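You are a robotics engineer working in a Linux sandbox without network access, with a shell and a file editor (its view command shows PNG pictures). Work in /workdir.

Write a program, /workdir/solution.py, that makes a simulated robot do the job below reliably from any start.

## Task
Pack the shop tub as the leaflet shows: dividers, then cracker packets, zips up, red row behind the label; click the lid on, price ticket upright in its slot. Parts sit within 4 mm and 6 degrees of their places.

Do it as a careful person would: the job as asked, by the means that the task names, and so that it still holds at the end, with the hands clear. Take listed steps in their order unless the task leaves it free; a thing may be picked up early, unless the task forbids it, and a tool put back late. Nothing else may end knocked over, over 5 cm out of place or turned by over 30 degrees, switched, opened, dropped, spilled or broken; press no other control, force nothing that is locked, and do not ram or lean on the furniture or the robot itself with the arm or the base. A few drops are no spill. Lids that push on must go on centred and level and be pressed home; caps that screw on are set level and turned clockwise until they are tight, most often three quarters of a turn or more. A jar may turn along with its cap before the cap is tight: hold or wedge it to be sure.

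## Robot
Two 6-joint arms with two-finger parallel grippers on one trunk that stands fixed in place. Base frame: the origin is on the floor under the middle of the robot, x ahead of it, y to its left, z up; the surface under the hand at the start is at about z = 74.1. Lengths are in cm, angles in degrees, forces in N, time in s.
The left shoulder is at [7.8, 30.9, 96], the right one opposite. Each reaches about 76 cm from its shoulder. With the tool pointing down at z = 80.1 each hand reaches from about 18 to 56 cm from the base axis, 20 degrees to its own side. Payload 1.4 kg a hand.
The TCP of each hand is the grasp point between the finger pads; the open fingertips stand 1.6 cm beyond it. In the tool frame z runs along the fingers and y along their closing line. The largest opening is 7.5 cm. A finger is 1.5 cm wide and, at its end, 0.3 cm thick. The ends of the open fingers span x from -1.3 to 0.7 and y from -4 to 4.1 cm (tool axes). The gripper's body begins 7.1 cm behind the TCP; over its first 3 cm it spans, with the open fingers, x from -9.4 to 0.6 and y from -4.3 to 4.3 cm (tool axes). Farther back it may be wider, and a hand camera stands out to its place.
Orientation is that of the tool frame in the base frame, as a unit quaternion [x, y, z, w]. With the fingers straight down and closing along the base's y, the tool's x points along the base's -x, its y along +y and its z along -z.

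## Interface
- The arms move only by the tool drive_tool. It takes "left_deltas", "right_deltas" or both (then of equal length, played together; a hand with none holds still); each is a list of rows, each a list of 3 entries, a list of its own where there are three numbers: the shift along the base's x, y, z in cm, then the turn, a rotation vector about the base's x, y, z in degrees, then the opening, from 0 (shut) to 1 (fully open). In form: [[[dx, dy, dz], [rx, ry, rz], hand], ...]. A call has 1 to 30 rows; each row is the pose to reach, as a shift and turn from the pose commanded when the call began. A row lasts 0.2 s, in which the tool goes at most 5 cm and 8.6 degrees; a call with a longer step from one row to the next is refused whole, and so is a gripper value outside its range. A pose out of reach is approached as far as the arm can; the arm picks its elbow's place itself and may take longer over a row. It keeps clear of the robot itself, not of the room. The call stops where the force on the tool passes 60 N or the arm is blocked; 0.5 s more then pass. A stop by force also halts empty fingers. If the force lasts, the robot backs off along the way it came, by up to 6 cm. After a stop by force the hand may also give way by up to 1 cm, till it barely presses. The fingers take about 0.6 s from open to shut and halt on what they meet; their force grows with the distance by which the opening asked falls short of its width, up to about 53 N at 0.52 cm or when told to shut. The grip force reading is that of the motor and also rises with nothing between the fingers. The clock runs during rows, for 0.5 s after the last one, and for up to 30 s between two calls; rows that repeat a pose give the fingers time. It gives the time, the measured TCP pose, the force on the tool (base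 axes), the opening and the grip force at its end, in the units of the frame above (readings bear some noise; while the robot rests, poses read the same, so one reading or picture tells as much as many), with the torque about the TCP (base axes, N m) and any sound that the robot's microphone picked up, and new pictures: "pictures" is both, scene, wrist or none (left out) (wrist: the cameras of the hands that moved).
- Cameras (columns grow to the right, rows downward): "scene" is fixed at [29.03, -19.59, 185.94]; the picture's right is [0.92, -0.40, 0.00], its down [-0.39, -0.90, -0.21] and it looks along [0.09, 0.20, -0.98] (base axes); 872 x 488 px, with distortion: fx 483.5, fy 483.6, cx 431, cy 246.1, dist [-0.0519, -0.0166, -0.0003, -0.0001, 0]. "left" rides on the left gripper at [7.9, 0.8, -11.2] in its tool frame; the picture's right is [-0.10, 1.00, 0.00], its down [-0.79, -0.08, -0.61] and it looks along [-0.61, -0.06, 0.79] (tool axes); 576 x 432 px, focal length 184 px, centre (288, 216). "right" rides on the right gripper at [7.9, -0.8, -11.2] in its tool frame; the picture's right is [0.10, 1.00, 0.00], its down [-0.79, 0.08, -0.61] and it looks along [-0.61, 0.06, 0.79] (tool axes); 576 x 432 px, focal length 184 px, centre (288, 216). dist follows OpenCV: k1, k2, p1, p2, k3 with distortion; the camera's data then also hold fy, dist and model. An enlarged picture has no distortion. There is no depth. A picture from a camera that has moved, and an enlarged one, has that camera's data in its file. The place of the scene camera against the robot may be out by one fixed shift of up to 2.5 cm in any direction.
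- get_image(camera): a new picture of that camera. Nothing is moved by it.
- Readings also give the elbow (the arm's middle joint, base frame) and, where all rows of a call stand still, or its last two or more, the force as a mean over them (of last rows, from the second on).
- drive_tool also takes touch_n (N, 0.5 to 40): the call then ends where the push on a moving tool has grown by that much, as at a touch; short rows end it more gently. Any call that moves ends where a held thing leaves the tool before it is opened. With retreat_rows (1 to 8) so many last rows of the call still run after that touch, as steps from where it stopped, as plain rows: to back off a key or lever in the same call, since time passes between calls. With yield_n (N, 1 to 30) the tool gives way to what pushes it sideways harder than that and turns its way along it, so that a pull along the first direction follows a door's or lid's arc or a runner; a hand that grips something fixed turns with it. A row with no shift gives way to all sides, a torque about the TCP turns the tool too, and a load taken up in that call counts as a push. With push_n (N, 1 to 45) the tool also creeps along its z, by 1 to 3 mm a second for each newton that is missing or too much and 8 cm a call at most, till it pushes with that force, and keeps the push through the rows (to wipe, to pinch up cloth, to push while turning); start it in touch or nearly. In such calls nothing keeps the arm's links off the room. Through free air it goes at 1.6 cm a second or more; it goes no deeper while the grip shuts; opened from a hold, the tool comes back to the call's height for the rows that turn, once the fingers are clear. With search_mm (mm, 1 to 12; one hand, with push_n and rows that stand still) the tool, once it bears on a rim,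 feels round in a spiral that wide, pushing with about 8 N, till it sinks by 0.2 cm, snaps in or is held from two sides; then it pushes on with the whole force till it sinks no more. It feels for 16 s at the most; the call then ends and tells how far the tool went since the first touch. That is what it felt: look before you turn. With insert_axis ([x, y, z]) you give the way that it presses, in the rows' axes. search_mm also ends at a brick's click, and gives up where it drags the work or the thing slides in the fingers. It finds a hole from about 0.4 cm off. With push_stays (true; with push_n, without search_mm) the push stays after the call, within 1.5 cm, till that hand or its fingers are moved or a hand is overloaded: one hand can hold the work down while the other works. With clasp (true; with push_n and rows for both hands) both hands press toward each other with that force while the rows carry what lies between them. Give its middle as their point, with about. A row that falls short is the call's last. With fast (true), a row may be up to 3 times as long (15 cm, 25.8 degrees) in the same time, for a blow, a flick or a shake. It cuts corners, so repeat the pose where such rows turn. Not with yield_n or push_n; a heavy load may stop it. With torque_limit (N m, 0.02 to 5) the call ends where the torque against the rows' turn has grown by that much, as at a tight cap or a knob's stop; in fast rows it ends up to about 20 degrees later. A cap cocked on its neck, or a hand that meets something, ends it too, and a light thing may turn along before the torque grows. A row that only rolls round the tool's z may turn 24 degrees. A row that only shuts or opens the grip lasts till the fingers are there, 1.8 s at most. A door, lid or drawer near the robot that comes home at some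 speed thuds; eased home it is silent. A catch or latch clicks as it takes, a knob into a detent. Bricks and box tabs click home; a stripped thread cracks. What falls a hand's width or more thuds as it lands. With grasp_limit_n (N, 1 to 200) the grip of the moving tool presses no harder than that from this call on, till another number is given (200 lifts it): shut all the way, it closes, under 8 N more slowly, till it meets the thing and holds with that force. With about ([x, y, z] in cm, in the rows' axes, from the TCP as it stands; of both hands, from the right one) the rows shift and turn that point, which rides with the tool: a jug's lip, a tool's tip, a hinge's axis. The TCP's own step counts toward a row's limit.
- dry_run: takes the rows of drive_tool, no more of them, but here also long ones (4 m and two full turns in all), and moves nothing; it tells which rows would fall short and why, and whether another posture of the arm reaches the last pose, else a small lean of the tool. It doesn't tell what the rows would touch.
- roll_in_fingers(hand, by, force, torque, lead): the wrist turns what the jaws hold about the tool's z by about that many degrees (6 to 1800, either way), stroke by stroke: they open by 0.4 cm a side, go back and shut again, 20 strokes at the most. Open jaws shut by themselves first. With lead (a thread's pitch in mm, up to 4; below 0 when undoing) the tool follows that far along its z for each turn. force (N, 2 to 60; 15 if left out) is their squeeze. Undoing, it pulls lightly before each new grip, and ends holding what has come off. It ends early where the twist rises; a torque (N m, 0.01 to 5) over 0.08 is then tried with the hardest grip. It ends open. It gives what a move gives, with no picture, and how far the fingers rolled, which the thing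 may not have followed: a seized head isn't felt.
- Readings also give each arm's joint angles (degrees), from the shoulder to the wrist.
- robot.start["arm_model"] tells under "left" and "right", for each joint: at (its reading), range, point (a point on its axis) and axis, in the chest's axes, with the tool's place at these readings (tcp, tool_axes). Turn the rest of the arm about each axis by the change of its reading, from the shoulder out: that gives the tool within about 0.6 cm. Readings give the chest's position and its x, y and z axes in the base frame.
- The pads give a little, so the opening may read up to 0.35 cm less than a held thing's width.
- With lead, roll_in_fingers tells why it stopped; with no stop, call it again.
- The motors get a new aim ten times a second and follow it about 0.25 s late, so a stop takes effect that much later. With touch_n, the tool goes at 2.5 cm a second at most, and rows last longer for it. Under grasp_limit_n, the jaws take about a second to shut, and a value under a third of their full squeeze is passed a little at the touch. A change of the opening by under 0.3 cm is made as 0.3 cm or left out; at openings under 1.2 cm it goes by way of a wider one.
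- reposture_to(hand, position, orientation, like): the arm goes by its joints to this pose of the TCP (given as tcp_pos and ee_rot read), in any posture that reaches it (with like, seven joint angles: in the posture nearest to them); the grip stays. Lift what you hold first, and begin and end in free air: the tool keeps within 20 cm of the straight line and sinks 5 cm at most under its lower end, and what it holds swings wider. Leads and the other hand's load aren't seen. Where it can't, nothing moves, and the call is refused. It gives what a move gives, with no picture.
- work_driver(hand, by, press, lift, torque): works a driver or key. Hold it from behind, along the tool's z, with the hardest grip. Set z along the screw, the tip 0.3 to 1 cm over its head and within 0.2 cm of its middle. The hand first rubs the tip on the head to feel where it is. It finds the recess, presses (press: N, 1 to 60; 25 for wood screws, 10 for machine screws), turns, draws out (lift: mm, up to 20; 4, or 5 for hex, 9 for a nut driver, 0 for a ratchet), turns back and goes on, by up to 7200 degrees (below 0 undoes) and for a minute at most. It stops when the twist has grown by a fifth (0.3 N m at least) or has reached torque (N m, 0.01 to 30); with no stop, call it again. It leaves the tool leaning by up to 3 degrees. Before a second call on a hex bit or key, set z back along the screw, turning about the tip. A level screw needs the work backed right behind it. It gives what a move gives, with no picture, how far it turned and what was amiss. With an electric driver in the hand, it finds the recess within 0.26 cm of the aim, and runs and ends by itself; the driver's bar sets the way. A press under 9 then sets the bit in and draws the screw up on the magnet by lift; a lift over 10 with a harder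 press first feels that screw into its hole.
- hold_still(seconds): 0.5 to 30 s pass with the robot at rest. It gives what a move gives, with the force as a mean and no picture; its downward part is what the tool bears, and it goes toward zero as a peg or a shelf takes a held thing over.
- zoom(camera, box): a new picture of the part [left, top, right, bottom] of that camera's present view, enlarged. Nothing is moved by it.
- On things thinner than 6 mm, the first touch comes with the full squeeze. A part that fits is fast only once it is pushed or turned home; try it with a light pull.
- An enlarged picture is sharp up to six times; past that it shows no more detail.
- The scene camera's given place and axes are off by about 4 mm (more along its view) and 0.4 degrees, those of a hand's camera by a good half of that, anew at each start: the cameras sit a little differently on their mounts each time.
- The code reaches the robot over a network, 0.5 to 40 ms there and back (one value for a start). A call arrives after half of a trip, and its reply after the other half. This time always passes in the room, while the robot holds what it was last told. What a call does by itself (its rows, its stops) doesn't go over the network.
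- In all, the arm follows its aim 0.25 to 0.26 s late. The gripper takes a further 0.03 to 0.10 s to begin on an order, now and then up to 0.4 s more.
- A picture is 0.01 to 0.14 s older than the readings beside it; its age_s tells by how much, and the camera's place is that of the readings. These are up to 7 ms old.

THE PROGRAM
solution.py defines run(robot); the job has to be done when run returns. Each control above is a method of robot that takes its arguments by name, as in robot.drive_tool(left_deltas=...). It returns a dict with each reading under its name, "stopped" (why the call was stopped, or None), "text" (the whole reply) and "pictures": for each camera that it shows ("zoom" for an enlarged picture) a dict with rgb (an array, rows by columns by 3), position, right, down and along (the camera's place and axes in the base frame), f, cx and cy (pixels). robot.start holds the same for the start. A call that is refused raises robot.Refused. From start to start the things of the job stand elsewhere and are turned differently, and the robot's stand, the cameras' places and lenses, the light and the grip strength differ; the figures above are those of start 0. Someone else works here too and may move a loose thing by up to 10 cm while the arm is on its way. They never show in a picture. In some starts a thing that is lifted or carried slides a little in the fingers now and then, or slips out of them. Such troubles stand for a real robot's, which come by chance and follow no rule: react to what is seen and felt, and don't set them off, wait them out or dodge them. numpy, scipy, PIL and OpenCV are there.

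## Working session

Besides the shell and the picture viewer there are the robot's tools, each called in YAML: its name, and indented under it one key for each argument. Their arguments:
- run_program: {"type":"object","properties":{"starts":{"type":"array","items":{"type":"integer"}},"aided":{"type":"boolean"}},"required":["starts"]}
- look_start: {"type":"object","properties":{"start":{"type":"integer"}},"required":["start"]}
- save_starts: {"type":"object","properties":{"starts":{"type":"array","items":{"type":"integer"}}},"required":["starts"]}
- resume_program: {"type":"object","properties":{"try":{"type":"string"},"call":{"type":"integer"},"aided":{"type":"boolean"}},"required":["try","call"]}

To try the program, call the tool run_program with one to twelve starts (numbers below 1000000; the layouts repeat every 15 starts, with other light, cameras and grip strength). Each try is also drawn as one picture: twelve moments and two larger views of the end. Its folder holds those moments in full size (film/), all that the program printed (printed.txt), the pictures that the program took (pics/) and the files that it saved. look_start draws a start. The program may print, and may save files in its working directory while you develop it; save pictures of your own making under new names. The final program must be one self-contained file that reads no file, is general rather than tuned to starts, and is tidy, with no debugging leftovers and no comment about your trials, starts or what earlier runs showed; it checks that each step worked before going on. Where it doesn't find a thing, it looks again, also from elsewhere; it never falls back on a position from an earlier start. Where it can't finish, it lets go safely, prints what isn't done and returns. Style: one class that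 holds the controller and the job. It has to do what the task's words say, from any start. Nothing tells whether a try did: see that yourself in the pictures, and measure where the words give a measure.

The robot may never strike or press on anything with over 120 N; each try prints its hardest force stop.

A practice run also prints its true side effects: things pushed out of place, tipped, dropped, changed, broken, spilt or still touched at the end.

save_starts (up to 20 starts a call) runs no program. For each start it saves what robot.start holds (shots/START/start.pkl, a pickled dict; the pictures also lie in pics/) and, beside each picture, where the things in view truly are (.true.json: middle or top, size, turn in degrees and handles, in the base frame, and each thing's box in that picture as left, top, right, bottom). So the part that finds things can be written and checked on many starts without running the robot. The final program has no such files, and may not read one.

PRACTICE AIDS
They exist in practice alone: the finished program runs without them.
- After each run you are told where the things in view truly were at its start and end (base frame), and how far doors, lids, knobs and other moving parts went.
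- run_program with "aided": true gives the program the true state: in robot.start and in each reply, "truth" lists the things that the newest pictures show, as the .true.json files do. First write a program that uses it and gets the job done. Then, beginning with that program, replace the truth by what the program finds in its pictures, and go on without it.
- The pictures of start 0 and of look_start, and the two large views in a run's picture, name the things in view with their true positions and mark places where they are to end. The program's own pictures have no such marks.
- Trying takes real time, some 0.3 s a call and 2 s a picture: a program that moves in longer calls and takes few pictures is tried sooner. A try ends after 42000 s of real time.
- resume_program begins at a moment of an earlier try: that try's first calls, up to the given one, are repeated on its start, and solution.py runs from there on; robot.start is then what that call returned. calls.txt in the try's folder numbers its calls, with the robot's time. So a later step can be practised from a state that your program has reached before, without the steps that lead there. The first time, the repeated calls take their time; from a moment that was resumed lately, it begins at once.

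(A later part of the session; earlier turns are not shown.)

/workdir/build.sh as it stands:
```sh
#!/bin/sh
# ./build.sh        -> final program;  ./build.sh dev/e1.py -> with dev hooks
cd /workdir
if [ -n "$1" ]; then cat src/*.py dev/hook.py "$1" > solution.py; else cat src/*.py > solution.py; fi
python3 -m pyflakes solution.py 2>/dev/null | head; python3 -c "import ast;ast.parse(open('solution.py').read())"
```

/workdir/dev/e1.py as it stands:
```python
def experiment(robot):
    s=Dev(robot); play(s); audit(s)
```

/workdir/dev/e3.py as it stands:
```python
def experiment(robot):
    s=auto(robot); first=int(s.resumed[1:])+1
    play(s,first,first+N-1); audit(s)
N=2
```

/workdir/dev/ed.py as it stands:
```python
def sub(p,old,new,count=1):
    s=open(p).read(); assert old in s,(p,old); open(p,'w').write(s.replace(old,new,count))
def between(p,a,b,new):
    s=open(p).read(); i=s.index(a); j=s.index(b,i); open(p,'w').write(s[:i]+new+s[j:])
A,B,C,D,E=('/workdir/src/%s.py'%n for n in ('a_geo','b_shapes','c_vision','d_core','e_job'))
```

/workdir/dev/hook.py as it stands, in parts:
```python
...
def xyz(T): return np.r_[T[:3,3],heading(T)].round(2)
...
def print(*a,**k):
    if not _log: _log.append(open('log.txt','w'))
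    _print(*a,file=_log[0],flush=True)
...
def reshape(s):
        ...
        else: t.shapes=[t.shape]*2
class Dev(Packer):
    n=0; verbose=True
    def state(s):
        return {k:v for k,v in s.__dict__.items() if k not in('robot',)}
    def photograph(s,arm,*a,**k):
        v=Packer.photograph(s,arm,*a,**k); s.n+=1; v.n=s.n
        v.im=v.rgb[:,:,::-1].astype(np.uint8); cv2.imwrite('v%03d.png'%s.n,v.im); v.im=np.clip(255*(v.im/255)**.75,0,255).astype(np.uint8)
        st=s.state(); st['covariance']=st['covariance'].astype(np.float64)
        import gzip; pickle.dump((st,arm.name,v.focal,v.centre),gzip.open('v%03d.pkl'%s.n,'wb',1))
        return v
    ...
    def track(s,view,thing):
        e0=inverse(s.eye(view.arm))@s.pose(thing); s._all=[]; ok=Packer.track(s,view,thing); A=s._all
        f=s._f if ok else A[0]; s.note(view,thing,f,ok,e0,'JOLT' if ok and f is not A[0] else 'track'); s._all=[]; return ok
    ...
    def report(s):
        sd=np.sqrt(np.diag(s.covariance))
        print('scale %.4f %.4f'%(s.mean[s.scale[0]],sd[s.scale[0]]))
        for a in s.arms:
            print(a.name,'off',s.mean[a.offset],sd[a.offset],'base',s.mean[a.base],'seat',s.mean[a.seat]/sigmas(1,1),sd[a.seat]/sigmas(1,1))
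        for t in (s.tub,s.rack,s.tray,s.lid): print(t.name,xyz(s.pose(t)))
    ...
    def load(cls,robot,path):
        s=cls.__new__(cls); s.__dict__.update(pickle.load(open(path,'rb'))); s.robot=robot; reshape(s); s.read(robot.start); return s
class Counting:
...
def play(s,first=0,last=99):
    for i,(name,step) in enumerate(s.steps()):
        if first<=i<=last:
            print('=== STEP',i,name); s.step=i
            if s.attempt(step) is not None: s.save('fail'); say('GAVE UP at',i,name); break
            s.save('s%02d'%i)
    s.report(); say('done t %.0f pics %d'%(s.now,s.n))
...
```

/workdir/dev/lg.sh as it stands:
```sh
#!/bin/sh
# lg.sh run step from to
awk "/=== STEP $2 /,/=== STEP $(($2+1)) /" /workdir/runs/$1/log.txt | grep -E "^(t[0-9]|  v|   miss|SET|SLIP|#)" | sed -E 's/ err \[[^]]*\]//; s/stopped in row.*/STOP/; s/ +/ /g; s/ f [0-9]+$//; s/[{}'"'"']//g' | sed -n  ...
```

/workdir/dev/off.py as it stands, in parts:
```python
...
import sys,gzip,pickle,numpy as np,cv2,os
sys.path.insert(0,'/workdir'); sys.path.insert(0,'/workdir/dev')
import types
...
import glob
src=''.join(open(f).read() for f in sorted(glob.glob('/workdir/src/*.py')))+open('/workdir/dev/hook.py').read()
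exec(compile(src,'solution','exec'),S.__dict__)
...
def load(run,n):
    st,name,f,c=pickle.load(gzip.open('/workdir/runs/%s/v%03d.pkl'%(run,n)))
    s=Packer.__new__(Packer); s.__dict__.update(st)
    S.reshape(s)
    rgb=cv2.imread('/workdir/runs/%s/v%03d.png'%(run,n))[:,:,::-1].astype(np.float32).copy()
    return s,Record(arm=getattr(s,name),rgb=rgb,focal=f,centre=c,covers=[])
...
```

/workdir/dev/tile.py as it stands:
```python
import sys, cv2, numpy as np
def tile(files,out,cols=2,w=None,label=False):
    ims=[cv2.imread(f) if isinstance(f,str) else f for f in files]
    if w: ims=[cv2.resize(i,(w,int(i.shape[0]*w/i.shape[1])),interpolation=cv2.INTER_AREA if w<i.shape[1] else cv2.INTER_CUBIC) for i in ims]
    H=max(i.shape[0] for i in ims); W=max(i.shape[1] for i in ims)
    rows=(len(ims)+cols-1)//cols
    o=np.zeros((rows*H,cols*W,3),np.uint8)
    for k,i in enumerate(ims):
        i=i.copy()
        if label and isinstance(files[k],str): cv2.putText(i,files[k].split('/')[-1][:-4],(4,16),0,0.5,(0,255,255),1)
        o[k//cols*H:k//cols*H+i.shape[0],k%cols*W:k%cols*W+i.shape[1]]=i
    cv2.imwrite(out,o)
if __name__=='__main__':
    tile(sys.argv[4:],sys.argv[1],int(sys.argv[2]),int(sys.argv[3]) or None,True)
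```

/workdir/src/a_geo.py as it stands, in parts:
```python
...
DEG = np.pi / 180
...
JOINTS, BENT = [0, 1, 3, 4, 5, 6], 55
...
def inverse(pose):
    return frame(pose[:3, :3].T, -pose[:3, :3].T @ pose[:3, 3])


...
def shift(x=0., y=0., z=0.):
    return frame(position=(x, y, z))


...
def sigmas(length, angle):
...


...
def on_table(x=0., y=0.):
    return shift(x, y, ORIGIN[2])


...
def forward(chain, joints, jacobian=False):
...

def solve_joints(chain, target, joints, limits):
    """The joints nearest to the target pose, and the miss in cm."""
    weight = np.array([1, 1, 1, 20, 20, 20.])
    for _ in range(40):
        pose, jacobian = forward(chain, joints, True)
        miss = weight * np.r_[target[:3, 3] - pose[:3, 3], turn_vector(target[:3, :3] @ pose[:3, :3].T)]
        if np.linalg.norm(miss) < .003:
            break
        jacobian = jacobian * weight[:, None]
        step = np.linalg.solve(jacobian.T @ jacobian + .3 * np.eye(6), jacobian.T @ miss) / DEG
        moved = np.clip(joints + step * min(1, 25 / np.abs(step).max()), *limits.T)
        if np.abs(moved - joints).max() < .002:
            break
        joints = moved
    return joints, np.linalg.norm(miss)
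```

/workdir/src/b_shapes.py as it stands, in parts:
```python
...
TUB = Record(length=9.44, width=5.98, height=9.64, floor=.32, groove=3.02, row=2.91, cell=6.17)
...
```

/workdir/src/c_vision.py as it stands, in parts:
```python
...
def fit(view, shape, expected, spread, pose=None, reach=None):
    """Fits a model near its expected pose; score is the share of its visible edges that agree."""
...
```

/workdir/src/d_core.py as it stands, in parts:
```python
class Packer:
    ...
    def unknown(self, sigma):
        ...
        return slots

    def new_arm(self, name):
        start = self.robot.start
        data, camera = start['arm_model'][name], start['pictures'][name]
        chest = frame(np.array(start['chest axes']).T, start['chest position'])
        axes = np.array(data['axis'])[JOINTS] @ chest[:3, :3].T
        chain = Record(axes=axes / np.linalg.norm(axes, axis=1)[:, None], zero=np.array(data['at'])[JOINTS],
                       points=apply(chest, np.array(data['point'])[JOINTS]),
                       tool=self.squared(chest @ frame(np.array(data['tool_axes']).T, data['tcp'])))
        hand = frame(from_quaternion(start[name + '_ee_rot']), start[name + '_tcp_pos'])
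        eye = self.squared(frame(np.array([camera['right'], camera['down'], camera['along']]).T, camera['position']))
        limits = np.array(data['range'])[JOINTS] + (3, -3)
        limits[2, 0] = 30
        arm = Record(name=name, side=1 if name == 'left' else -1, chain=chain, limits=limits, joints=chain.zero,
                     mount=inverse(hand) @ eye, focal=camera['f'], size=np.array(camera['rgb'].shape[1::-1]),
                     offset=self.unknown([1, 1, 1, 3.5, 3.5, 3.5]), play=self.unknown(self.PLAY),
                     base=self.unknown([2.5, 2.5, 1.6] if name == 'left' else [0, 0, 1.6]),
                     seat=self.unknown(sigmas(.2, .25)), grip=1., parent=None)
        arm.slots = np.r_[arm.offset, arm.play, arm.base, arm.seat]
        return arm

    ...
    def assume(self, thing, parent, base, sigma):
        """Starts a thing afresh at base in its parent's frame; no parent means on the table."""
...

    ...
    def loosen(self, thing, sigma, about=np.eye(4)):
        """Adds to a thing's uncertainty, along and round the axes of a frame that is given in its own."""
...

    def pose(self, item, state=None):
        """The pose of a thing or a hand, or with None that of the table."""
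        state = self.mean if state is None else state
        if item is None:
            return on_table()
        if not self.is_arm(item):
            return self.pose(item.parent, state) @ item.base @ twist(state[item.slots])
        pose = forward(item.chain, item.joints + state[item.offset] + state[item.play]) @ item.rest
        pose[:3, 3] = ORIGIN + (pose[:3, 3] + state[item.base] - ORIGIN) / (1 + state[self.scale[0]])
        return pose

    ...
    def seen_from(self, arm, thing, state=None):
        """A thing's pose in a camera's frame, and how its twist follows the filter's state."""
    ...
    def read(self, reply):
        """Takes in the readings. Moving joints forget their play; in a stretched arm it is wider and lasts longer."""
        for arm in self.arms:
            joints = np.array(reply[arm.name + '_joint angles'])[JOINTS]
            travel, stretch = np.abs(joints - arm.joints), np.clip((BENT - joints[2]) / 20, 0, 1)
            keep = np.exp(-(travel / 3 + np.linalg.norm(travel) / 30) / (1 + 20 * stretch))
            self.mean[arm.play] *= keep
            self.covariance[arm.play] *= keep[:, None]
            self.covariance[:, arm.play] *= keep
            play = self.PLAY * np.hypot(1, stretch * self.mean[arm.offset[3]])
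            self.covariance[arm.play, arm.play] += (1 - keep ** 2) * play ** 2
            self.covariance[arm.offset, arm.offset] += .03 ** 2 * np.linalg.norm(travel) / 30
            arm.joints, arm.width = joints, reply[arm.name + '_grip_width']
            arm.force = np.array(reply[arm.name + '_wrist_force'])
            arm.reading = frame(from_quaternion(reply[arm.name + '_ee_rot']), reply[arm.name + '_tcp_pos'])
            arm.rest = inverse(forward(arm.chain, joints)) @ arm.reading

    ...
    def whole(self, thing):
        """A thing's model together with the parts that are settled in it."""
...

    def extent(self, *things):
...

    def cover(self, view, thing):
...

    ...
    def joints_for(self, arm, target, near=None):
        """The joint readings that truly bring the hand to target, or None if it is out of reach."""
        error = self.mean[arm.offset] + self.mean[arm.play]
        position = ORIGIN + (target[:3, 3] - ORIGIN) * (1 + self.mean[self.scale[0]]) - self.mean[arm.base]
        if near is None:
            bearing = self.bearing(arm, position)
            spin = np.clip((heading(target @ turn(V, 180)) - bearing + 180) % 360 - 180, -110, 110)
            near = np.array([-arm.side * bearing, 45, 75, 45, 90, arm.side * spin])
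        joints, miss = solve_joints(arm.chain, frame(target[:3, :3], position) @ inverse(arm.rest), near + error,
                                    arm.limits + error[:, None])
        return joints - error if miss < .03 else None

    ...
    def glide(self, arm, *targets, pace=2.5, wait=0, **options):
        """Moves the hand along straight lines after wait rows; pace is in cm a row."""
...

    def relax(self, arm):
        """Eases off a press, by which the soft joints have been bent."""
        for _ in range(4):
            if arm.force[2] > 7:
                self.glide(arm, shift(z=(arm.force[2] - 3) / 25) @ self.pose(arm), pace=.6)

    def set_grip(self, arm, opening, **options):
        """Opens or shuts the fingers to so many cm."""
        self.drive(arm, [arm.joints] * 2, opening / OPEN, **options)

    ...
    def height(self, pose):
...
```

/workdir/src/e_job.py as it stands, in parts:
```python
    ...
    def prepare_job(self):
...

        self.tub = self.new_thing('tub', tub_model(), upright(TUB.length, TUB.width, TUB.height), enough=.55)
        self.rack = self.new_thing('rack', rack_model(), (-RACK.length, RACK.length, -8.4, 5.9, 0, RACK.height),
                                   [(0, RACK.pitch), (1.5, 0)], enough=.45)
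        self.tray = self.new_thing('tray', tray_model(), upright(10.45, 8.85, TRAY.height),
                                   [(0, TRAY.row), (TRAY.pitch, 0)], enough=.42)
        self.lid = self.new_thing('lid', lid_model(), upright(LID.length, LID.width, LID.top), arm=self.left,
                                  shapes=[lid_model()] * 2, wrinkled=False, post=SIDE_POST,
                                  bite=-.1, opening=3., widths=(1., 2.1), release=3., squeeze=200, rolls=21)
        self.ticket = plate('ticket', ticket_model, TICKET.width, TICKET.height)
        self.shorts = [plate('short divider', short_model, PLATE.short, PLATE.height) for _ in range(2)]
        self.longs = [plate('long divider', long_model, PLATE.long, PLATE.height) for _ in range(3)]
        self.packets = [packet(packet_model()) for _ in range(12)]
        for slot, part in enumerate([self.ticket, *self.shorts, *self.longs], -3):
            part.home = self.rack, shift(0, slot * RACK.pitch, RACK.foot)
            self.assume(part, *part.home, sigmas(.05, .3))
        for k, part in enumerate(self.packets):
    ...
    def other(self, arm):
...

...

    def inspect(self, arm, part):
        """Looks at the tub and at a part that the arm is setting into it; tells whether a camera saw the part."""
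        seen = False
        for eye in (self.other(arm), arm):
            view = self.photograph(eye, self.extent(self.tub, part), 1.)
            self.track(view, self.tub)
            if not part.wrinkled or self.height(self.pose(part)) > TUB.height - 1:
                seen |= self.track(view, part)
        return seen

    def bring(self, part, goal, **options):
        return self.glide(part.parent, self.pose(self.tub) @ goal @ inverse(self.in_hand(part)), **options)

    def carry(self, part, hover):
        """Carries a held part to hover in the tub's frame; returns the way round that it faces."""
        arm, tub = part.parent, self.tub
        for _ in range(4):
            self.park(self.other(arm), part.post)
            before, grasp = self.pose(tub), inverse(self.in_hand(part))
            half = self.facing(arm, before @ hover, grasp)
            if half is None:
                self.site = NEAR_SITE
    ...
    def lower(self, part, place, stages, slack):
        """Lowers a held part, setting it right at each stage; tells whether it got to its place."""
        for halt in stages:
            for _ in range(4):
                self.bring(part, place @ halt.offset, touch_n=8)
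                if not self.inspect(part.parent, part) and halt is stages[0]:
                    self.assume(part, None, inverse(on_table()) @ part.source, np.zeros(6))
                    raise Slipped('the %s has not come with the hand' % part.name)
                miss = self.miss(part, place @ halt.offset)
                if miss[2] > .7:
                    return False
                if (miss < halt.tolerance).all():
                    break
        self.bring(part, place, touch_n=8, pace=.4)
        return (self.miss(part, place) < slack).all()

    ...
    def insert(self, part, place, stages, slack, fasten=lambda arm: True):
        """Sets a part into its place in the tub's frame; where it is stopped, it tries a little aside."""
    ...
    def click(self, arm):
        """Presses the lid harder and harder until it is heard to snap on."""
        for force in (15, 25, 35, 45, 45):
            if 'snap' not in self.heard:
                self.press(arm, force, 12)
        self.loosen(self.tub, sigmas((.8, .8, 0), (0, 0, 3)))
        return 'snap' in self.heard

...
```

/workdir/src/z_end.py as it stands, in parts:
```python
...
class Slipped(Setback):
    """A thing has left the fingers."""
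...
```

```bash
cd /workdir && cat > /tmp/p.py <<'EOF'
import sys; sys.path.insert(0,'/workdir/dev')
from ed import *
sub(A,'''def solve_joints(''','''def stretch(joints):
    """How far the wrist is out beyond its usual reach, from 0 to about 1."""
    return max(np.sin(np.cumsum(joints[1:3]) * DEG).mean() - .78, 0) / .16


def solve_joints(''')
sub(D,'''                     seat=self.unknown(sigmas(.2, .25)), grip=1., parent=None)
        arm.slots = np.r_[arm.offset, arm.play, arm.base, arm.seat]''','''                     sag=self.unknown([.7, .5, .5, .5, .4, .4]), seat=self.unknown(sigmas(.2, .25)),
                     grip=1., parent=None)
        arm.slots = np.r_[arm.offset, arm.play, arm.base, arm.sag, arm.seat]''')
sub(D,'''        pose = forward(item.chain, item.joints + state[item.offset] + state[item.play]) @ item.rest
''','''        error = state[item.offset] + state[item.play] + state[item.sag] * stretch(item.joints)
        pose = forward(item.chain, item.joints + error) @ item.rest
''')
between(D,'''        """Takes in the readings. Moving''','''            self.covariance[arm.offset, arm.offset] +=''','''        """Takes in the readings; joints that have moved forget their play."""
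        for arm in self.arms:
            joints = np.array(reply[arm.name + '_joint angles'])[JOINTS]
            travel = np.abs(joints - arm.joints)
            keep = np.exp(-travel / 3 - np.linalg.norm(travel) / 30)
            self.mean[arm.play] *= keep
            self.covariance[arm.play] *= keep[:, None]
            self.covariance[:, arm.play] *= keep
            self.covariance[arm.play, arm.play] += (1 - keep ** 2) * self.PLAY ** 2
''')
sub(D,'''        return joints - error if miss < .03 else None''','''        return joints - error - self.mean[arm.sag] * stretch(joints - error) if miss < .03 else None''')
between(E,'''    def inspect(self''','''    def bring(self''','''    def inspect(self, arm, part):
        """Looks at the tub and at a part that the arm is setting into it; returns how many cameras saw the part."""
        seen = 0
        for eye in (self.other(arm), arm):
            view = self.photograph(eye, self.extent(self.tub, part), 1.)
            self.track(view, self.tub)
            if not part.wrinkled or self.height(self.pose(part)) > TUB.height - 1:
                seen += self.track(view, part)
        return seen

    def sight(self, arm, part):
        """Finds a held part over the tub. A zip is too thin to be felt, so a packet has to be seen."""
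        for needed in (1, 2, 2):
            if self.inspect(arm, part) >= needed:
                return
            self.loosen(part, sigmas(.6, 4), part.grasp)
        if part.wrinkled:
            self.assume(part, None, inverse(on_table()) @ part.source, np.zeros(6))
            raise Slipped('the %s has not come with the hand' % part.name)

''')
sub(E,'''                if not self.inspect(part.parent, part) and halt is stages[0]:
                    self.assume(part, None, inverse(on_table()) @ part.source, np.zeros(6))
                    raise Slipped('the %s has not come with the hand' % part.name)
''','''                (self.sight if halt is stages[0] else self.inspect)(part.parent, part)
''')
between(D,'''    def relax(self''','''    def set_grip(''','''    def relax(self, arm, most=7):
        """Eases off a press, by which the soft joints have been bent, to so many N at most."""
        for _ in range(4):
            if arm.force[2] > most:
                self.glide(arm, shift(z=(arm.force[2] - most + 4) / 25) @ self.pose(arm), pace=.6)

''')
sub(E,'''        self.loosen(self.tub, sigmas((.8, .8, 0), (0, 0, 3)))
''','''        self.relax(arm, 3.5)
        self.loosen(self.tub, sigmas((.8, .8, 0), (0, 0, 3)))
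''')
sub(E,'bite=-.1, opening=3., widths=(1., 2.1), release=3.','bite=.1, opening=3., widths=(1., 2.1), release=2.6')
sub('/workdir/dev/hook.py','''s.robot=robot; reshape(s); s.read''','''s.robot=robot; reshape(s); addsag(s); s.read''')
sub('/workdir/dev/hook.py','''class Dev(Packer):''','''def addsag(s):
    for a in s.arms:
        if not hasattr(a,'sag'): a.sag=s.unknown([.7,.5,.5,.5,.4,.4]); a.slots=np.r_[a.slots,a.sag]
class Dev(Packer):''')
sub('/workdir/dev/hook.py',"""'base',s.mean[a.base],'seat'""","""'sag',s.mean[a.sag],'base',s.mean[a.base],'seat'""")
EOF
python3 /tmp/p.py && ./build.sh dev/e3.py && grep -n "SAVED s19" runs/064_start{115,131,111,125,126,134}/log.txt; cat dev/off.py
```

```text
runs/064_start115/log.txt:690:SAVED s19 t 684.9 call 481
runs/064_start131/log.txt:726:SAVED s19 t 732.7 call 502
runs/064_start111/log.txt:692:SAVED s19 t 714.8 call 480
runs/064_start125/log.txt:820:SAVED s19 t 931.1 call 555
runs/064_start126/log.txt:777:SAVED s19 t 853.0 call 520
runs/064_start134/log.txt:691:SAVED s19 t 712.8 call 489
"""offline helpers: import solution (dev build) and load saved views"""
import sys,gzip,pickle,numpy as np,cv2,os
sys.path.insert(0,'/workdir'); sys.path.insert(0,'/workdir/dev')
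import types
S=types.ModuleType('S')
import glob
src=''.join(open(f).read() for f in sorted(glob.glob('/workdir/src/*.py')))+open('/workdir/dev/hook.py').read()
exec(compile(src,'solution','exec'),S.__dict__)
S.print=print
globals().update({k:v for k,v in S.__dict__.items() if not k.startswith('__') and k!='print'})
from tile import tile
def load(run,n):
    st,name,f,c=pickle.load(gzip.open('/workdir/runs/%s/v%03d.pkl'%(run,n)))
    s=Packer.__new__(Packer); s.__dict__.update(st)
    S.reshape(s)
    rgb=cv2.imread('/workdir/runs/%s/v%03d.png'%(run,n))[:,:,::-1].astype(np.float32).copy()
    return s,Record(arm=getattr(s,name),rgb=rgb,focal=f,centre=c,covers=[])
def canvas(v,g=.75): return np.clip(255*(v.rgb[:,:,::-1]/255)**g,0,255).astype(np.uint8).copy()
def state(run,name):
    s=Packer.__new__(Packer); s.__dict__.update(pickle.load(open('/workdir/runs/%s/%s.pkl'%(run,name),'rb'))); S.reshape(s); return s
```

```bash
cd /workdir && sed -i 's/    S.reshape(s)$/    S.reshape(s); S.addsag(s)/; s/S.reshape(s); return s/S.reshape(s); S.addsag(s); return s/' dev/off.py && grep -n addsag dev/off.py
```

```text
15:    S.reshape(s); S.addsag(s)
20:    s=Packer.__new__(Packer); s.__dict__.update(pickle.load(open('/workdir/runs/%s/%s.pkl'%(run,name),'rb'))); S.reshape(s); S.addsag(s); return s
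```

resume_program:
  try: "064_start115"
  call: 481
  aided: true

```text
start 115: the program ran to its end; ended at 815 s after 87 calls; force stops 0; side effects: none; picture: runs/065_start115/film.png
truly, at the start (base frame, cm): shop tub middle [55.3, -2.6, 79.5], turned -88.0 degrees; red cracker packet middle [49.8, -26.5, 79.5], turned -92.0 degrees; red cracker packet middle [59.4, -20.2, 79.5], turned -92.0 degrees; red cracker packet middle [44.9, -33.0, 79.5], turned -92.0 degrees; orange cracker packet middle [45.4, -19.7, 79.5], turned -92.0 degrees; orange cracker packet middle [58.9, -33.5, 79.5], turned -92.0 degrees; orange cracker packet middle [54.5, -26.7, 79.5], turned -92.0 degrees; green cracker packet middle [54.7, -20.1, 79.5], turned -92.0 degrees; green cracker packet middle [45.2, -26.4, 79.5], turned -92.0 degrees; green cracker packet middle [54.3, -33.3, 79.5], turned -92.0 degrees; white cracker packet middle [59.2, -26.8, 79.5], turned -92.0 degrees; white cracker packet middle [50.1, -19.9, 79.5], turned -92.0 degrees; white cracker packet middle [49.6, -33.1, 79.5], turned -92.0 degrees; short divider middle [45.1, 32.4, 77.9], turned -76.0 degrees; short divider middle [47.5, 33.0, 77.9], turned -76.0 degrees; long divider middle [49.8, 33.5, 77.9], turned -76.0 degrees
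truly, at the end (base frame, cm): shop tub middle [39.7, -1.1, 79.5], turned -91.0 degrees; red cracker packet middle [35.5, -1.2, 79.3], turned -91.0 degrees; red cracker packet middle [35.6, 4.9, 79.3], turned -91.0 degrees; red cracker packet middle [35.5, -7.1, 79.3], turned -91.0 degrees; orange cracker packet middle [38.2, -7.1, 79.3], turned -91.0 degrees; green cracker packet middle [40.9, -7.1, 79.3], turned -91.0 degrees; white cracker packet middle [43.9, -7.2, 79.3], turned -91.0 degrees; short divider middle [39.7, -4.1, 77.8], turned -1.0 degrees; short divider middle [39.8, 1.9, 77.8], turned -1.0 degrees; long divider middle [42.6, -1.1, 77.8], turned -91.0 degrees; long divider middle [39.7, -1.1, 77.8], turned -91.0 degrees; long divider middle [37.0, -1.1, 77.8], turned -90.0 degrees; price ticket middle [41.3, 32.0, 77.7], turned -76.0 degrees; shop tub lid middle [39.7, -1.1, 84.9], turned 90.0 degrees; bag rack middle [52.2, -26.6, 76.5], turned -92.0 degrees; tub leaflet middle [75.9, -3.0, 88.0], turned -88.0 degrees
resume (np.float64(0.1600000000000037), '064_start115', 's18')
done t 814 pics 255
AUDIT pac12 0.22 y1 t0; div5 0.16 y1 t0; tic1 35.71 y15 t0; lid1 0.21 y1 t0;
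real 183 s
```

resume_program:
  try: "064_start131"
  call: 502
  aided: true

```text
start 131: the program ran to its end; ended at 786 s after 42 calls; force stops 0; side effects: none; picture: runs/066_start131/film.png
truly, at the start (base frame, cm): shop tub middle [54.2, 1.6, 77.8], turned -74.0 degrees; red cracker packet middle [50.9, -23.7, 77.8], turned -105.0 degrees; red cracker packet middle [61.6, -19.6, 77.8], turned -105.0 degrees; red cracker packet middle [44.8, -28.9, 77.8], turned -105.0 degrees; orange cracker packet middle [48.1, -16.1, 77.8], turned -105.0 degrees; orange cracker packet middle [58.3, -32.4, 77.8], turned -105.0 degrees; orange cracker packet middle [55.4, -24.9, 77.8], turned -105.0 degrees; green cracker packet middle [57.1, -18.5, 77.8], turned -105.0 degrees; green cracker packet middle [46.4, -22.5, 77.8], turned -105.0 degrees; green cracker packet middle [53.8, -31.3, 77.8], turned -105.0 degrees; white cracker packet middle [60.0, -26.0, 77.8], turned -105.0 degrees; white cracker packet middle [52.6, -17.3, 77.8], turned -105.0 degrees; white cracker packet middle [49.3, -30.1, 77.8], turned -105.0 degrees; short divider middle [36.8, 26.3, 76.3], turned -71.0 degrees; short divider middle [39.1, 27.0, 76.3], turned -71.0 degrees; long divider middle [41.4, 27.8, 76.3], turned -71.0 degrees
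truly, at the end (base frame, cm): shop tub middle [37.7, -0.6, 77.8], turned -89.0 degrees; red cracker packet middle [33.5, -0.6, 77.6], turned -89.0 degrees; red cracker packet middle [33.4, 5.2, 77.6], turned -89.0 degrees; red cracker packet middle [33.5, -6.6, 77.6], turned -89.0 degrees; orange cracker packet middle [36.4, -6.6, 77.6], turned -89.0 degrees; green cracker packet middle [39.3, -6.6, 77.6], turned -89.0 degrees; white cracker packet middle [42.0, -6.6, 77.6], turned -89.0 degrees; short divider middle [37.7, -3.6, 76.1], turned 1.0 degrees; short divider middle [37.7, 2.4, 76.1], turned 1.0 degrees; long divider middle [40.5, -0.5, 76.1], turned -90.0 degrees; long divider middle [37.7, -0.6, 76.1], turned -90.0 degrees; long divider middle [34.9, -0.6, 76.1], turned -90.0 degrees; price ticket middle [34.7, 25.6, 76.0], turned -71.0 degrees; shop tub lid middle [37.7, -0.6, 83.2], turned 91.0 degrees; bag rack middle [51.6, -24.3, 74.8], turned -105.0 degrees; divider stand middle [40.4, 27.5, 74.0], turned -71.0 degrees
resume (np.float64(0.05999999999999091), '064_start131', 's18')
done t 785 pics 250
AUDIT pac11 0.17 y1 t0; div5 0.14 y1 t0; tic1 29.23 y18 t0; lid1 0.18 y0 t0;
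real 71 s
```

```bash
cd /workdir && sh dev/lg.sh 065_start115 20 1 200 | tail -44 | cut -c1-140; tail -30 runs/065_start115/log.txt | grep -E "^(left|right)"; sh dev/lg.sh 066_start131 20 1 200 | tail -12
```

```text
 miss [-0.02 0.17 -0.22 0.17 -0.14 -0.27] own [ 1.26 -0.07 -0.22 -2.5 -0.2 0.21]
t793.3 l [37.65 -2.4 87.32] w 1.44 F [-1.2 0.8 -0.9] touch_n: 8 
 v245 r track tub ok sc 0.86 n 78 sur 0.0 d [-0. 0. -0. -0. 0. -0.]
 v245 r track lid ok sc 1.00 n 97 sur 0.5 d [ 0. -0. 0.01 0.01 -0. -0.08]
 v246 l track tub FAIL sc 0.00 n 0 sur 0.0 d [0. 0. 0. 0. 0. 0.]
 v246 l track lid ok sc 1.00 n 80 sur 0.6 d [0.01 0.01 0. 0.03 0.01 0.01]
 miss [-0.03 -0.11 0.04 -0.05 0.2 0.17] own [ 1.27 -0.06 -0.22 -2.46 -0.19 0.21]
t794.6 l [37.57 -2.32 87.32] w 1.44 F [ 1.2 -0.5 -0.9] touch_n: 8 
 v247 r track tub ok sc 0.85 n 86 sur 0.0 d [-0. 0. -0. -0. 0. -0.]
 v247 r track lid ok sc 1.00 n 97 sur 0.7 d [-0.01 -0. -0.03 0.04 -0.01 -0.03]
 v248 l track tub FAIL sc 0.00 n 0 sur 0.0 d [0. 0. 0. 0. 0. 0.]
 v248 l track lid ok sc 1.00 n 80 sur 0.6 d [0.01 0.01 0. 0.03 0.01 0.01]
 miss [ 0.04 -0.03 0.01 -0.01 0.2 0.13] own [ 1.27 -0.06 -0.22 -2.41 -0.18 0.22]
t796.6 l [37.51 -2.43 86.85] w 1.44 F [-1.7 0.1 -1.4] touch_n: 8 STOP
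 miss [-0.08 0.02 0.46 -0.05 0.55 0.06] own [ 1.27 -0.06 -0.22 -2.41 -0.18 0.22]
t797.4 l [37.55 -2.34 88.67] w 1.44 F [ 0.4 -0.6 -1.7] 
t800.9 r [ 15.11 -12.06 103.93] w 1.3 F [ 0.6 -0.7 0.3] 
t801.9 l [37.51 -2.34 89.48] w 1.42 F [ 0. 0.3 -0.9] 
 v249 r track tub ok sc 0.87 n 120 sur 2.7 d [-0.1 0.22 0.17 0.39 -0.08 0.29]
 v249 r track lid ok sc 1.00 n 97 sur 2.4 d [ 0.13 -0.16 0.01 0.68 0.24 -0.07]
t803.3 l [37.48 -2.47 88.91] w 1.42 F [ 2.1 -0.7 -0.3] touch_n: 8 
 v250 r track tub ok sc 0.88 n 123 sur 0.5 d [ 0. 0.01 -0.01 0.03 -0.07 0.05]
 v250 r track lid ok sc 1.00 n 96 sur 0.5 d [ 0.02 -0.05 -0.04 0.01 -0.03 -0.01]
 v251 l track tub FAIL sc 0.00 n 0 sur 0.0 d [0. 0. 0. 0. 0. 0.]
 v251 l track lid ok sc 1.00 n 81 sur 0.4 d [-0.03 -0.02 0.02 -0.03 0.07 0.12]
 miss [ 0.09 -0.05 0.01 0.25 -0.11 -0.28] own [ 1.37 -0.05 -0.22 -1.47 -0.09 0.16]
t805.2 l [37.36 -2.56 87.37] w 1.42 F [-0.1 -1.3 -0.5] touch_n: 8 
 v252 r track tub ok sc 0.81 n 64 sur 0.1 d [ 0.01 0. -0. 0.01 -0.02 -0. ]
 v252 r track lid ok sc 1.00 n 95 sur 0.5 d [ 0.03 -0.04 -0.05 0.01 -0.05 0.01]
 v253 l track tub FAIL sc 0.00 n 0 sur 0.0 d [0. 0. 0. 0. 0. 0.]
 v253 l track lid ok sc 1.00 n 81 sur 0.0 d [-0.01 0. -0. -0. 0.01 0.02]
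 miss [-0.01 0.03 0.05 -0.14 0.02 0.05] own [ 1.36 -0.06 -0.22 -1.44 -0.1 0.17]
t807.0 l [37.41 -2.56 86.44] w 1.42 F [ 1.1 -0.9 1.6] touch_n: 8 
 miss [-0.03 0.01 0.06 -0.05 -0.21 0.03] own [ 1.36 -0.06 -0.22 -1.44 -0.1 0.17]
t809.9 l [37.42 -2.64 86.02] w 1.42 F [-0.4 1.7 16.2] push_n: 15 snap
t810.8 l [37.55 -2.68 86.16] w 1.42 F [-1.8 2. 5.4] snap
t811.6 l [37.6 -2.69 86.21] w 1.42 F [-2.3 1.4 1.9] snap
t812.7 l [37.51 -2.66 86.04] w 2.62 F [-0.2 0.4 0.4] snap
t814.4 l [37.57 -2.56 93.83] w 2.62 F [-0.8 0. -0.3] snap
 v254 r track tub ok sc 0.77 n 60 sur 0.2 d [ 0.26 0.21 -0. 0. -0.01 -0.01]
 v254 r track lid ok sc 0.99 n 115 sur 0.6 d [-0.02 0.04 -0.19 -0.3 0.25 0.12]
 v255 l track tub FAIL sc 0.00 n 0 sur 0.0 d [0. 0. 0. 0. 0. 0.]
 v255 l track lid ok sc 1.00 n 88 sur 2.2 d [-0.09 0.04 -0.16 0.13 0.06 0.14]
 miss [-0.01 0.02 -0.22 -0.33 0.23 0.18] own [-0.01 0.02 -0.22 -0.33 0.23 0.18]
left off [ 0.79  0.19 -0.58 -3.75  4.14 -1.28] [0.41 0.16 0.3  0.27 0.17 0.25] sag [-0.44  0.77 -0.02 -0.2  -0.1   0.4 ] base [-3.73 -0.65 -0.67] seat [-0.26 -0.15 -0.25  0.13  0.1   0.06] [0.04 0.07 0.06 0.08 0.13 0.14]
right off [-0.11  0.5  -0.98  6.28  1.24  0.44] [0.42 0.16 0.25 0.23 0.16 0.25] sag [0. 0. 0. 0. 0. 0.] base [ 0.    0.   -1.43] seat [-0.24 -0.05  0.23  0.34  0.07 -0.08] [0.04 0.06 0.06 0.09 0.14 0.15]
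t777.7 l [36.94 -1.24 86.01] w 1.44 F [0.3 0.3 0.3] touch_n: 8 
 miss [-0.05 0.05 0.01 0.08 0.02 -0.2 ] own [ 0.19 -0.02 0.19 -0.09 0.77 0.1 ]
t780.7 l [36.91 -1.17 85.7 ] w 1.44 F [ 0. 0.4 12.9] push_n: 15 snap
t781.4 l [36.91 -1.24 85.82] w 1.44 F [ 1.2 -0.2 4.5] snap
t782.2 l [36.99 -1.24 85.84] w 1.44 F [-1.4 3. -0.8] snap
t783.3 l [37.02 -1.23 85.83] w 2.64 F [-0.3 -0.3 2.5] snap
t785.1 l [36.96 -1.34 93.51] w 2.64 F [ 1.4 -0.7 0.1] snap
 v249 r track tub ok sc 0.65 n 51 sur 0.0 d [ 0.05 0.03 -0. 0. -0. 0.01]
 v249 r track lid ok sc 1.00 n 116 sur 0.6 d [-0.06 0.04 -0.18 -0.15 0.03 -0.08]
 v250 l track tub FAIL sc 0.00 n 0 sur 0.0 d [0. 0. 0. 0. 0. 0.]
 v250 l track lid ok sc 1.00 n 90 sur 1.2 d [-0.13 0.07 -0.07 0.08 0.17 -0.13]
 miss [-0.06 0.03 -0.18 -0.15 0.08 -0.1 ] own [-0.06 0.03 -0.18 -0.15 0.08 -0.1 ]
```

```bash
cd /workdir && sh dev/lg.sh 065_start115 20 1 66 | cut -c1-130
```

```text
t690.9 r [ 28.07 -25.04 105.99] w 1.3 F [ 0.4 -0.1 0.8] 
t694.7 l [ 51.77 35.85 104.12] w 7.49 F [-0.7 -0.2 -0.7] 
 v224 l cand 0.6s [ 77.15 38.2 74.1 -115.44] lid ok sc 1.00 n 116 sur 0.4 d [0. 0. 0. 0. 0. 0.]
 v225 l cand 0.5s [ 77.06 38.2 74.16 -115.4 ] lid ok sc 0.96 n 111 sur 0.7 d [0. 0. 0. 0. 0. 0.]
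t706.2 l [75.52 37.86 81.69] w 1.54 F [-1.2 0. 0.2] 
 v226 l JOLT lid ok sc 0.89 n 84 sur 3.5 d [ 0.9 0.41 0.87 0.7 0.29 -0.13]
t708.6 l [75.15 37.34 77.58] w 1.54 F [-2.5 -0.6 0.4] 
t710.7 l [75.61 37.37 76.99] w 1.54 F [-2.4 -0.7 1.7] push_n: 3 
t713.6 l [70.48 36.99 76.66] w 1.58 F [3.1 0.3 3.4] push_n: 3 
t714.6 l [69.42 36.77 76.7 ] w 1.56 F [2.3 0.5 2.8] 
t716.3 l [68.39 36.61 81.69] w 1.54 F [ 0.9 -0.1 0.6] 
 v227 l track lid ok sc 0.86 n 89 sur 0.7 d [ 0.83 -0.31 0.07 0.02 0.11 -0.43]
t730.4 l [52.05 35.26 86.04] w 2.14 F [-3.1 -1.4 0.4] 
 v228 l JOLT rack ok sc 0.96 n 94 sur 2.2 d [-0.25 -0.77 -0.03 -0.45 0.14 -0.47]
t733.0 l [51.51 35.45 79. ] w 2.14 F [ 1.7 -0.2 0.2] 
t734.8 l [51.52 35.46 77.28] w 2.14 F [-1.3 -0.5 0.7] touch_n: 12 STOP
t735.6 l [51.5 35.39 77.15] w 2.14 F [-1.5 0. 7.5] touch_n: 12 
t737.2 l [51.6 35.4 83.22] w 2.14 F [-0.1 -0.7 0.1] 
t750.2 l [70.95 35.64 82.32] w 0.0 F [1.2 0.3 0.1] 
 v229 l JOLT lid ok sc 0.65 n 68 sur 2.3 d [-0.26 -0.37 0.22 0. 0.51 -0.38]
t752.3 l [70.91 35.71 78.66] w 0.0 F [-2.8 -0.5 1.2] 
t754.4 l [71.26 35.77 77.06] w 0.0 F [ 1.3 -1. 1.8] push_n: 3 
t757.6 l [65.41 35.13 76.92] w 0.0 F [3. 0.3 5. ] push_n: 3 
t758.5 l [64.32 34.87 77.05] w 0.0 F [1.6 0.1 2.2] 
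t760.2 l [63.1 34.66 82.67] w 0.0 F [-0.6 -0.6 -0.8] 
 v230 l track lid ok sc 0.94 n 88 sur 3.7 d [ 1.43 -1.22 0.01 -0.12 0.13 -7.26]
t765.0 l [63.21 35.44 82.31] w 3.0 F [ 2.7 0.5 -1.2] 
 v231 l track lid ok sc 0.76 n 68 sur 4.5 d [ 0.03 -0.36 0.07 -0.48 0.17 -0.67]
t766.4 l [62.84 35.48 79.37] w 3.0 F [ 2.1 0.1 -0.5] 
t767.8 l [62.91 35.47 77.07] w 3.0 F [0. 0.1 1.4] touch_n: 12 
t769.0 l [62.86 35.52 77.08] w 1.7 F [ 0.6 -0.5 4.8] grasp_limit_n: 200 
t770.5 l [62.72 35.42 83.78] w 1.49 F [-0.2 0.3 -1.1] 
t778.3 l [37.41 -1.1 89.31] w 1.46 F [ 0. 0.7 -0.6] 
 v232 r track tub ok sc 0.90 n 130 sur 1.2 d [ 0.2 0.01 -0.17 -0.2 -0.11 -0.3 ]
 v232 r track lid ok sc 0.65 n 65 sur 1.1 d [ 0.01 -0.09 0.3 -0.48 -0.22 0.07]
t780.4 l [37.5 -1.12 88.54] w 1.44 F [0.4 0.2 0.3] touch_n: 8 
 v233 r track tub ok sc 0.89 n 126 sur 0.1 d [-0.01 0. -0.01 -0.02 0.01 -0.02]
 v233 r track lid ok sc 0.66 n 66 sur 0.3 d [ 0.03 0.03 -0.03 0.01 -0.16 -0.03]
 v234 l track tub FAIL sc 0.00 n 0 sur 0.0 d [0. 0. 0. 0. 0. 0.]
 v234 l JOLT lid ok sc 0.72 n 71 sur 3.5 d [ 0.06 -0.15 -0.39 -1.64 0.32 0.2 ]
 miss [ 0.18 -0.13 -0.38 -1.51 0.02 0.12] own [ 0.11 -0.16 -0.22 -1.91 -0.07 0.25]
t783.2 l [37.46 -1.4 88.86] w 1.44 F [ 0.7 -0.4 -0.4] touch_n: 8 
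 v235 r track tub ok sc 0.91 n 126 sur 0.0 d [-0. 0. -0. -0.01 0. -0.01]
 v235 r track lid ok sc 0.70 n 69 sur 3.1 d [ 0.98 -0.08 -0. -0.07 -0.08 0.18]
 v236 l track tub FAIL sc 0.00 n 0 sur 0.0 d [0. 0. 0. 0. 0. 0.]
 v236 l track lid ok sc 0.95 n 75 sur 1.0 d [ 0.03 0.02 0. 0.1 -0.02 -0.01]
 miss [ 0.82 -0.11 -0.03 -0.41 0.16 0.13] own [ 1.01 -0.15 -0.22 -1.85 -0.09 0.26]
t786.0 l [37.42 -2.05 88.89] w 1.44 F [-1.2 1. 0. ] touch_n: 8 
 v237 r track tub ok sc 0.90 n 126 sur 0.1 d [ 0. 0. -0.01 -0.01 -0. -0. ]
 v237 r JOLT lid ok sc 1.00 n 97 sur 3.2 d [ 0.08 0.11 0.11 -1.09 -0.11 -0.4 ]
 v238 l track tub FAIL sc 0.00 n 0 sur 0.0 d [0. 0. 0. 0. 0. 0.]
 v238 l JOLT lid ok sc 1.00 n 79 sur 1.3 d [ 0.2 0.1 -0.09 0.79 0.09 0.35]
 miss [ 0.36 0.2 0.04 -0.2 0.15 -0.08] own [ 1.33 -0.09 -0.21 -2.35 -0.1 0.25]
t788.7 l [37.52 -2.52 88.85] w 1.44 F [-2.3 1.7 0.3] touch_n: 8 
 v239 r track tub ok sc 0.90 n 126 sur 0.0 d [-0. 0. -0. -0. 0. -0.]
 v239 r track lid ok sc 1.00 n 97 sur 2.3 d [-0.19 -0.01 0.08 -0.42 -0.11 -0.26]
 v240 l track tub FAIL sc 0.00 n 0 sur 0.0 d [0. 0. 0. 0. 0. 0.]
 v240 l track lid ok sc 1.00 n 80 sur 0.6 d [0.02 0.01 0. 0.07 0.04 0.02]
 miss [-0.23 0.01 0.06 -0.26 -0.2 -0.36] own [ 1.26 -0.08 -0.21 -2.49 -0.21 0.22]
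t790.6 l [37.59 -2.4 87.3 ] w 1.44 F [-0.7 0.6 -0.5] touch_n: 8 
 v241 r track tub ok sc 0.81 n 64 sur 0.0 d [-0. -0. -0. -0. 0. 0.]
 v241 r track lid ok sc 1.00 n 97 sur 2.2 d [-0.11 0.13 -0.02 0.03 -0.02 -0.19]
 v242 l track tub FAIL sc 0.00 n 0 sur 0.0 d [0. 0. 0. 0. 0. 0.]
 v242 l track lid ok sc 1.00 n 80 sur 0.7 d [0.01 0.01 0. 0.05 0.02 0. ]
 miss [-0.11 0.09 0.01 0.32 -0.16 -0.19] own [ 1.26 -0.07 -0.22 -2.52 -0.21 0.22]
t791.9 l [37.42 -2.35 87.07] w 1.44 F [ 0.8 -0.9 -0.9] touch_n: 8 
```

```bash
cd /workdir && cat > /tmp/q.py <<'EOF'
import sys; sys.path.insert(0,'/workdir/dev')
from off import *
def go(run,ns):
    s0,_=load(run,ns[0]); m0=s0.mean.copy(); m0[s0.left.play]=0
    for n in ns:
        s,v=load(run,n); a=v.arm
        if a.name!='left': continue
        out='v%d j%s st %.2f'%(n,a.joints.round(0),stretch(a.joints))
        for t in (s.rack,s.lid):
            if t.parent is not None: continue
            e,_=s.seen_from(a,t); s.cover(v,t)
            sp=np.diag(sigmas(1.5,3)**2)
            fs=[fit(v,s.whole(t),e,sp,e@shift(u,w),None) for u in(-1.5,0,1.5) for w in (-.6,0,.6)]
            f=max(fs,key=lambda f:f.agreed*f.score)
            if f.score>.7 and f.agreed>25:
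                P=s.eye(a,m0)@f.pose
                out+='\n     %s %.2f/%d %s tilt %s'%(t.name,f.score,f.agreed,xyz(P),(P[:2,2]/DEG).round(1))
        print(out)
go('065_start115',range(224,232))
EOF
python3 /tmp/q.py
```

```text
v224 j[-7. 31. 55. 63. 84. -2.] st 0.00
     lid 1.00/116 [  77.93   38.07   73.65 -114.37] tilt [ 0.9 -1.7]
v225 j[-7. 31. 55. 63. 84. -2.] st 0.00
     lid 1.00/116 [  77.28   38.21   73.98 -115.09] tilt [-0.9 -0. ]
v226 j[-8. 77. 42.  3. 93. 72.] st 0.89
     lid 1.00/93 [  76.85   36.99   74.9  -115.52] tilt [-1.4 -0.2]
v227 j[ -8.  58.  82. -17.  94.  74.] st 0.00
     lid 1.00/103 [  70.78   36.78   74.13 -115.34] tilt [-0.1 -0.3]
v228 j[ -6.  57.  44.  80.  71. -81.] st 0.82
     rack 0.96/94 [ 46.74  33.99  74.38 -77.86] tilt [-0.1 -0.5]
v229 j[ -4.  71.  40.  28. 101.  67.] st 1.00
     lid 1.00/88 [  70.     34.93   74.93 -116.18] tilt [-0.8 -0.6]
v230 j[ -4.  49.  84.   5. 102.  67.] st 0.00
v231 j[-5. 68. 36. 53. 97. 54.] st 1.05
     lid 1.00/86 [  62.08   34.07   74.83 -124.27] tilt [-0.7 -0.7]
```

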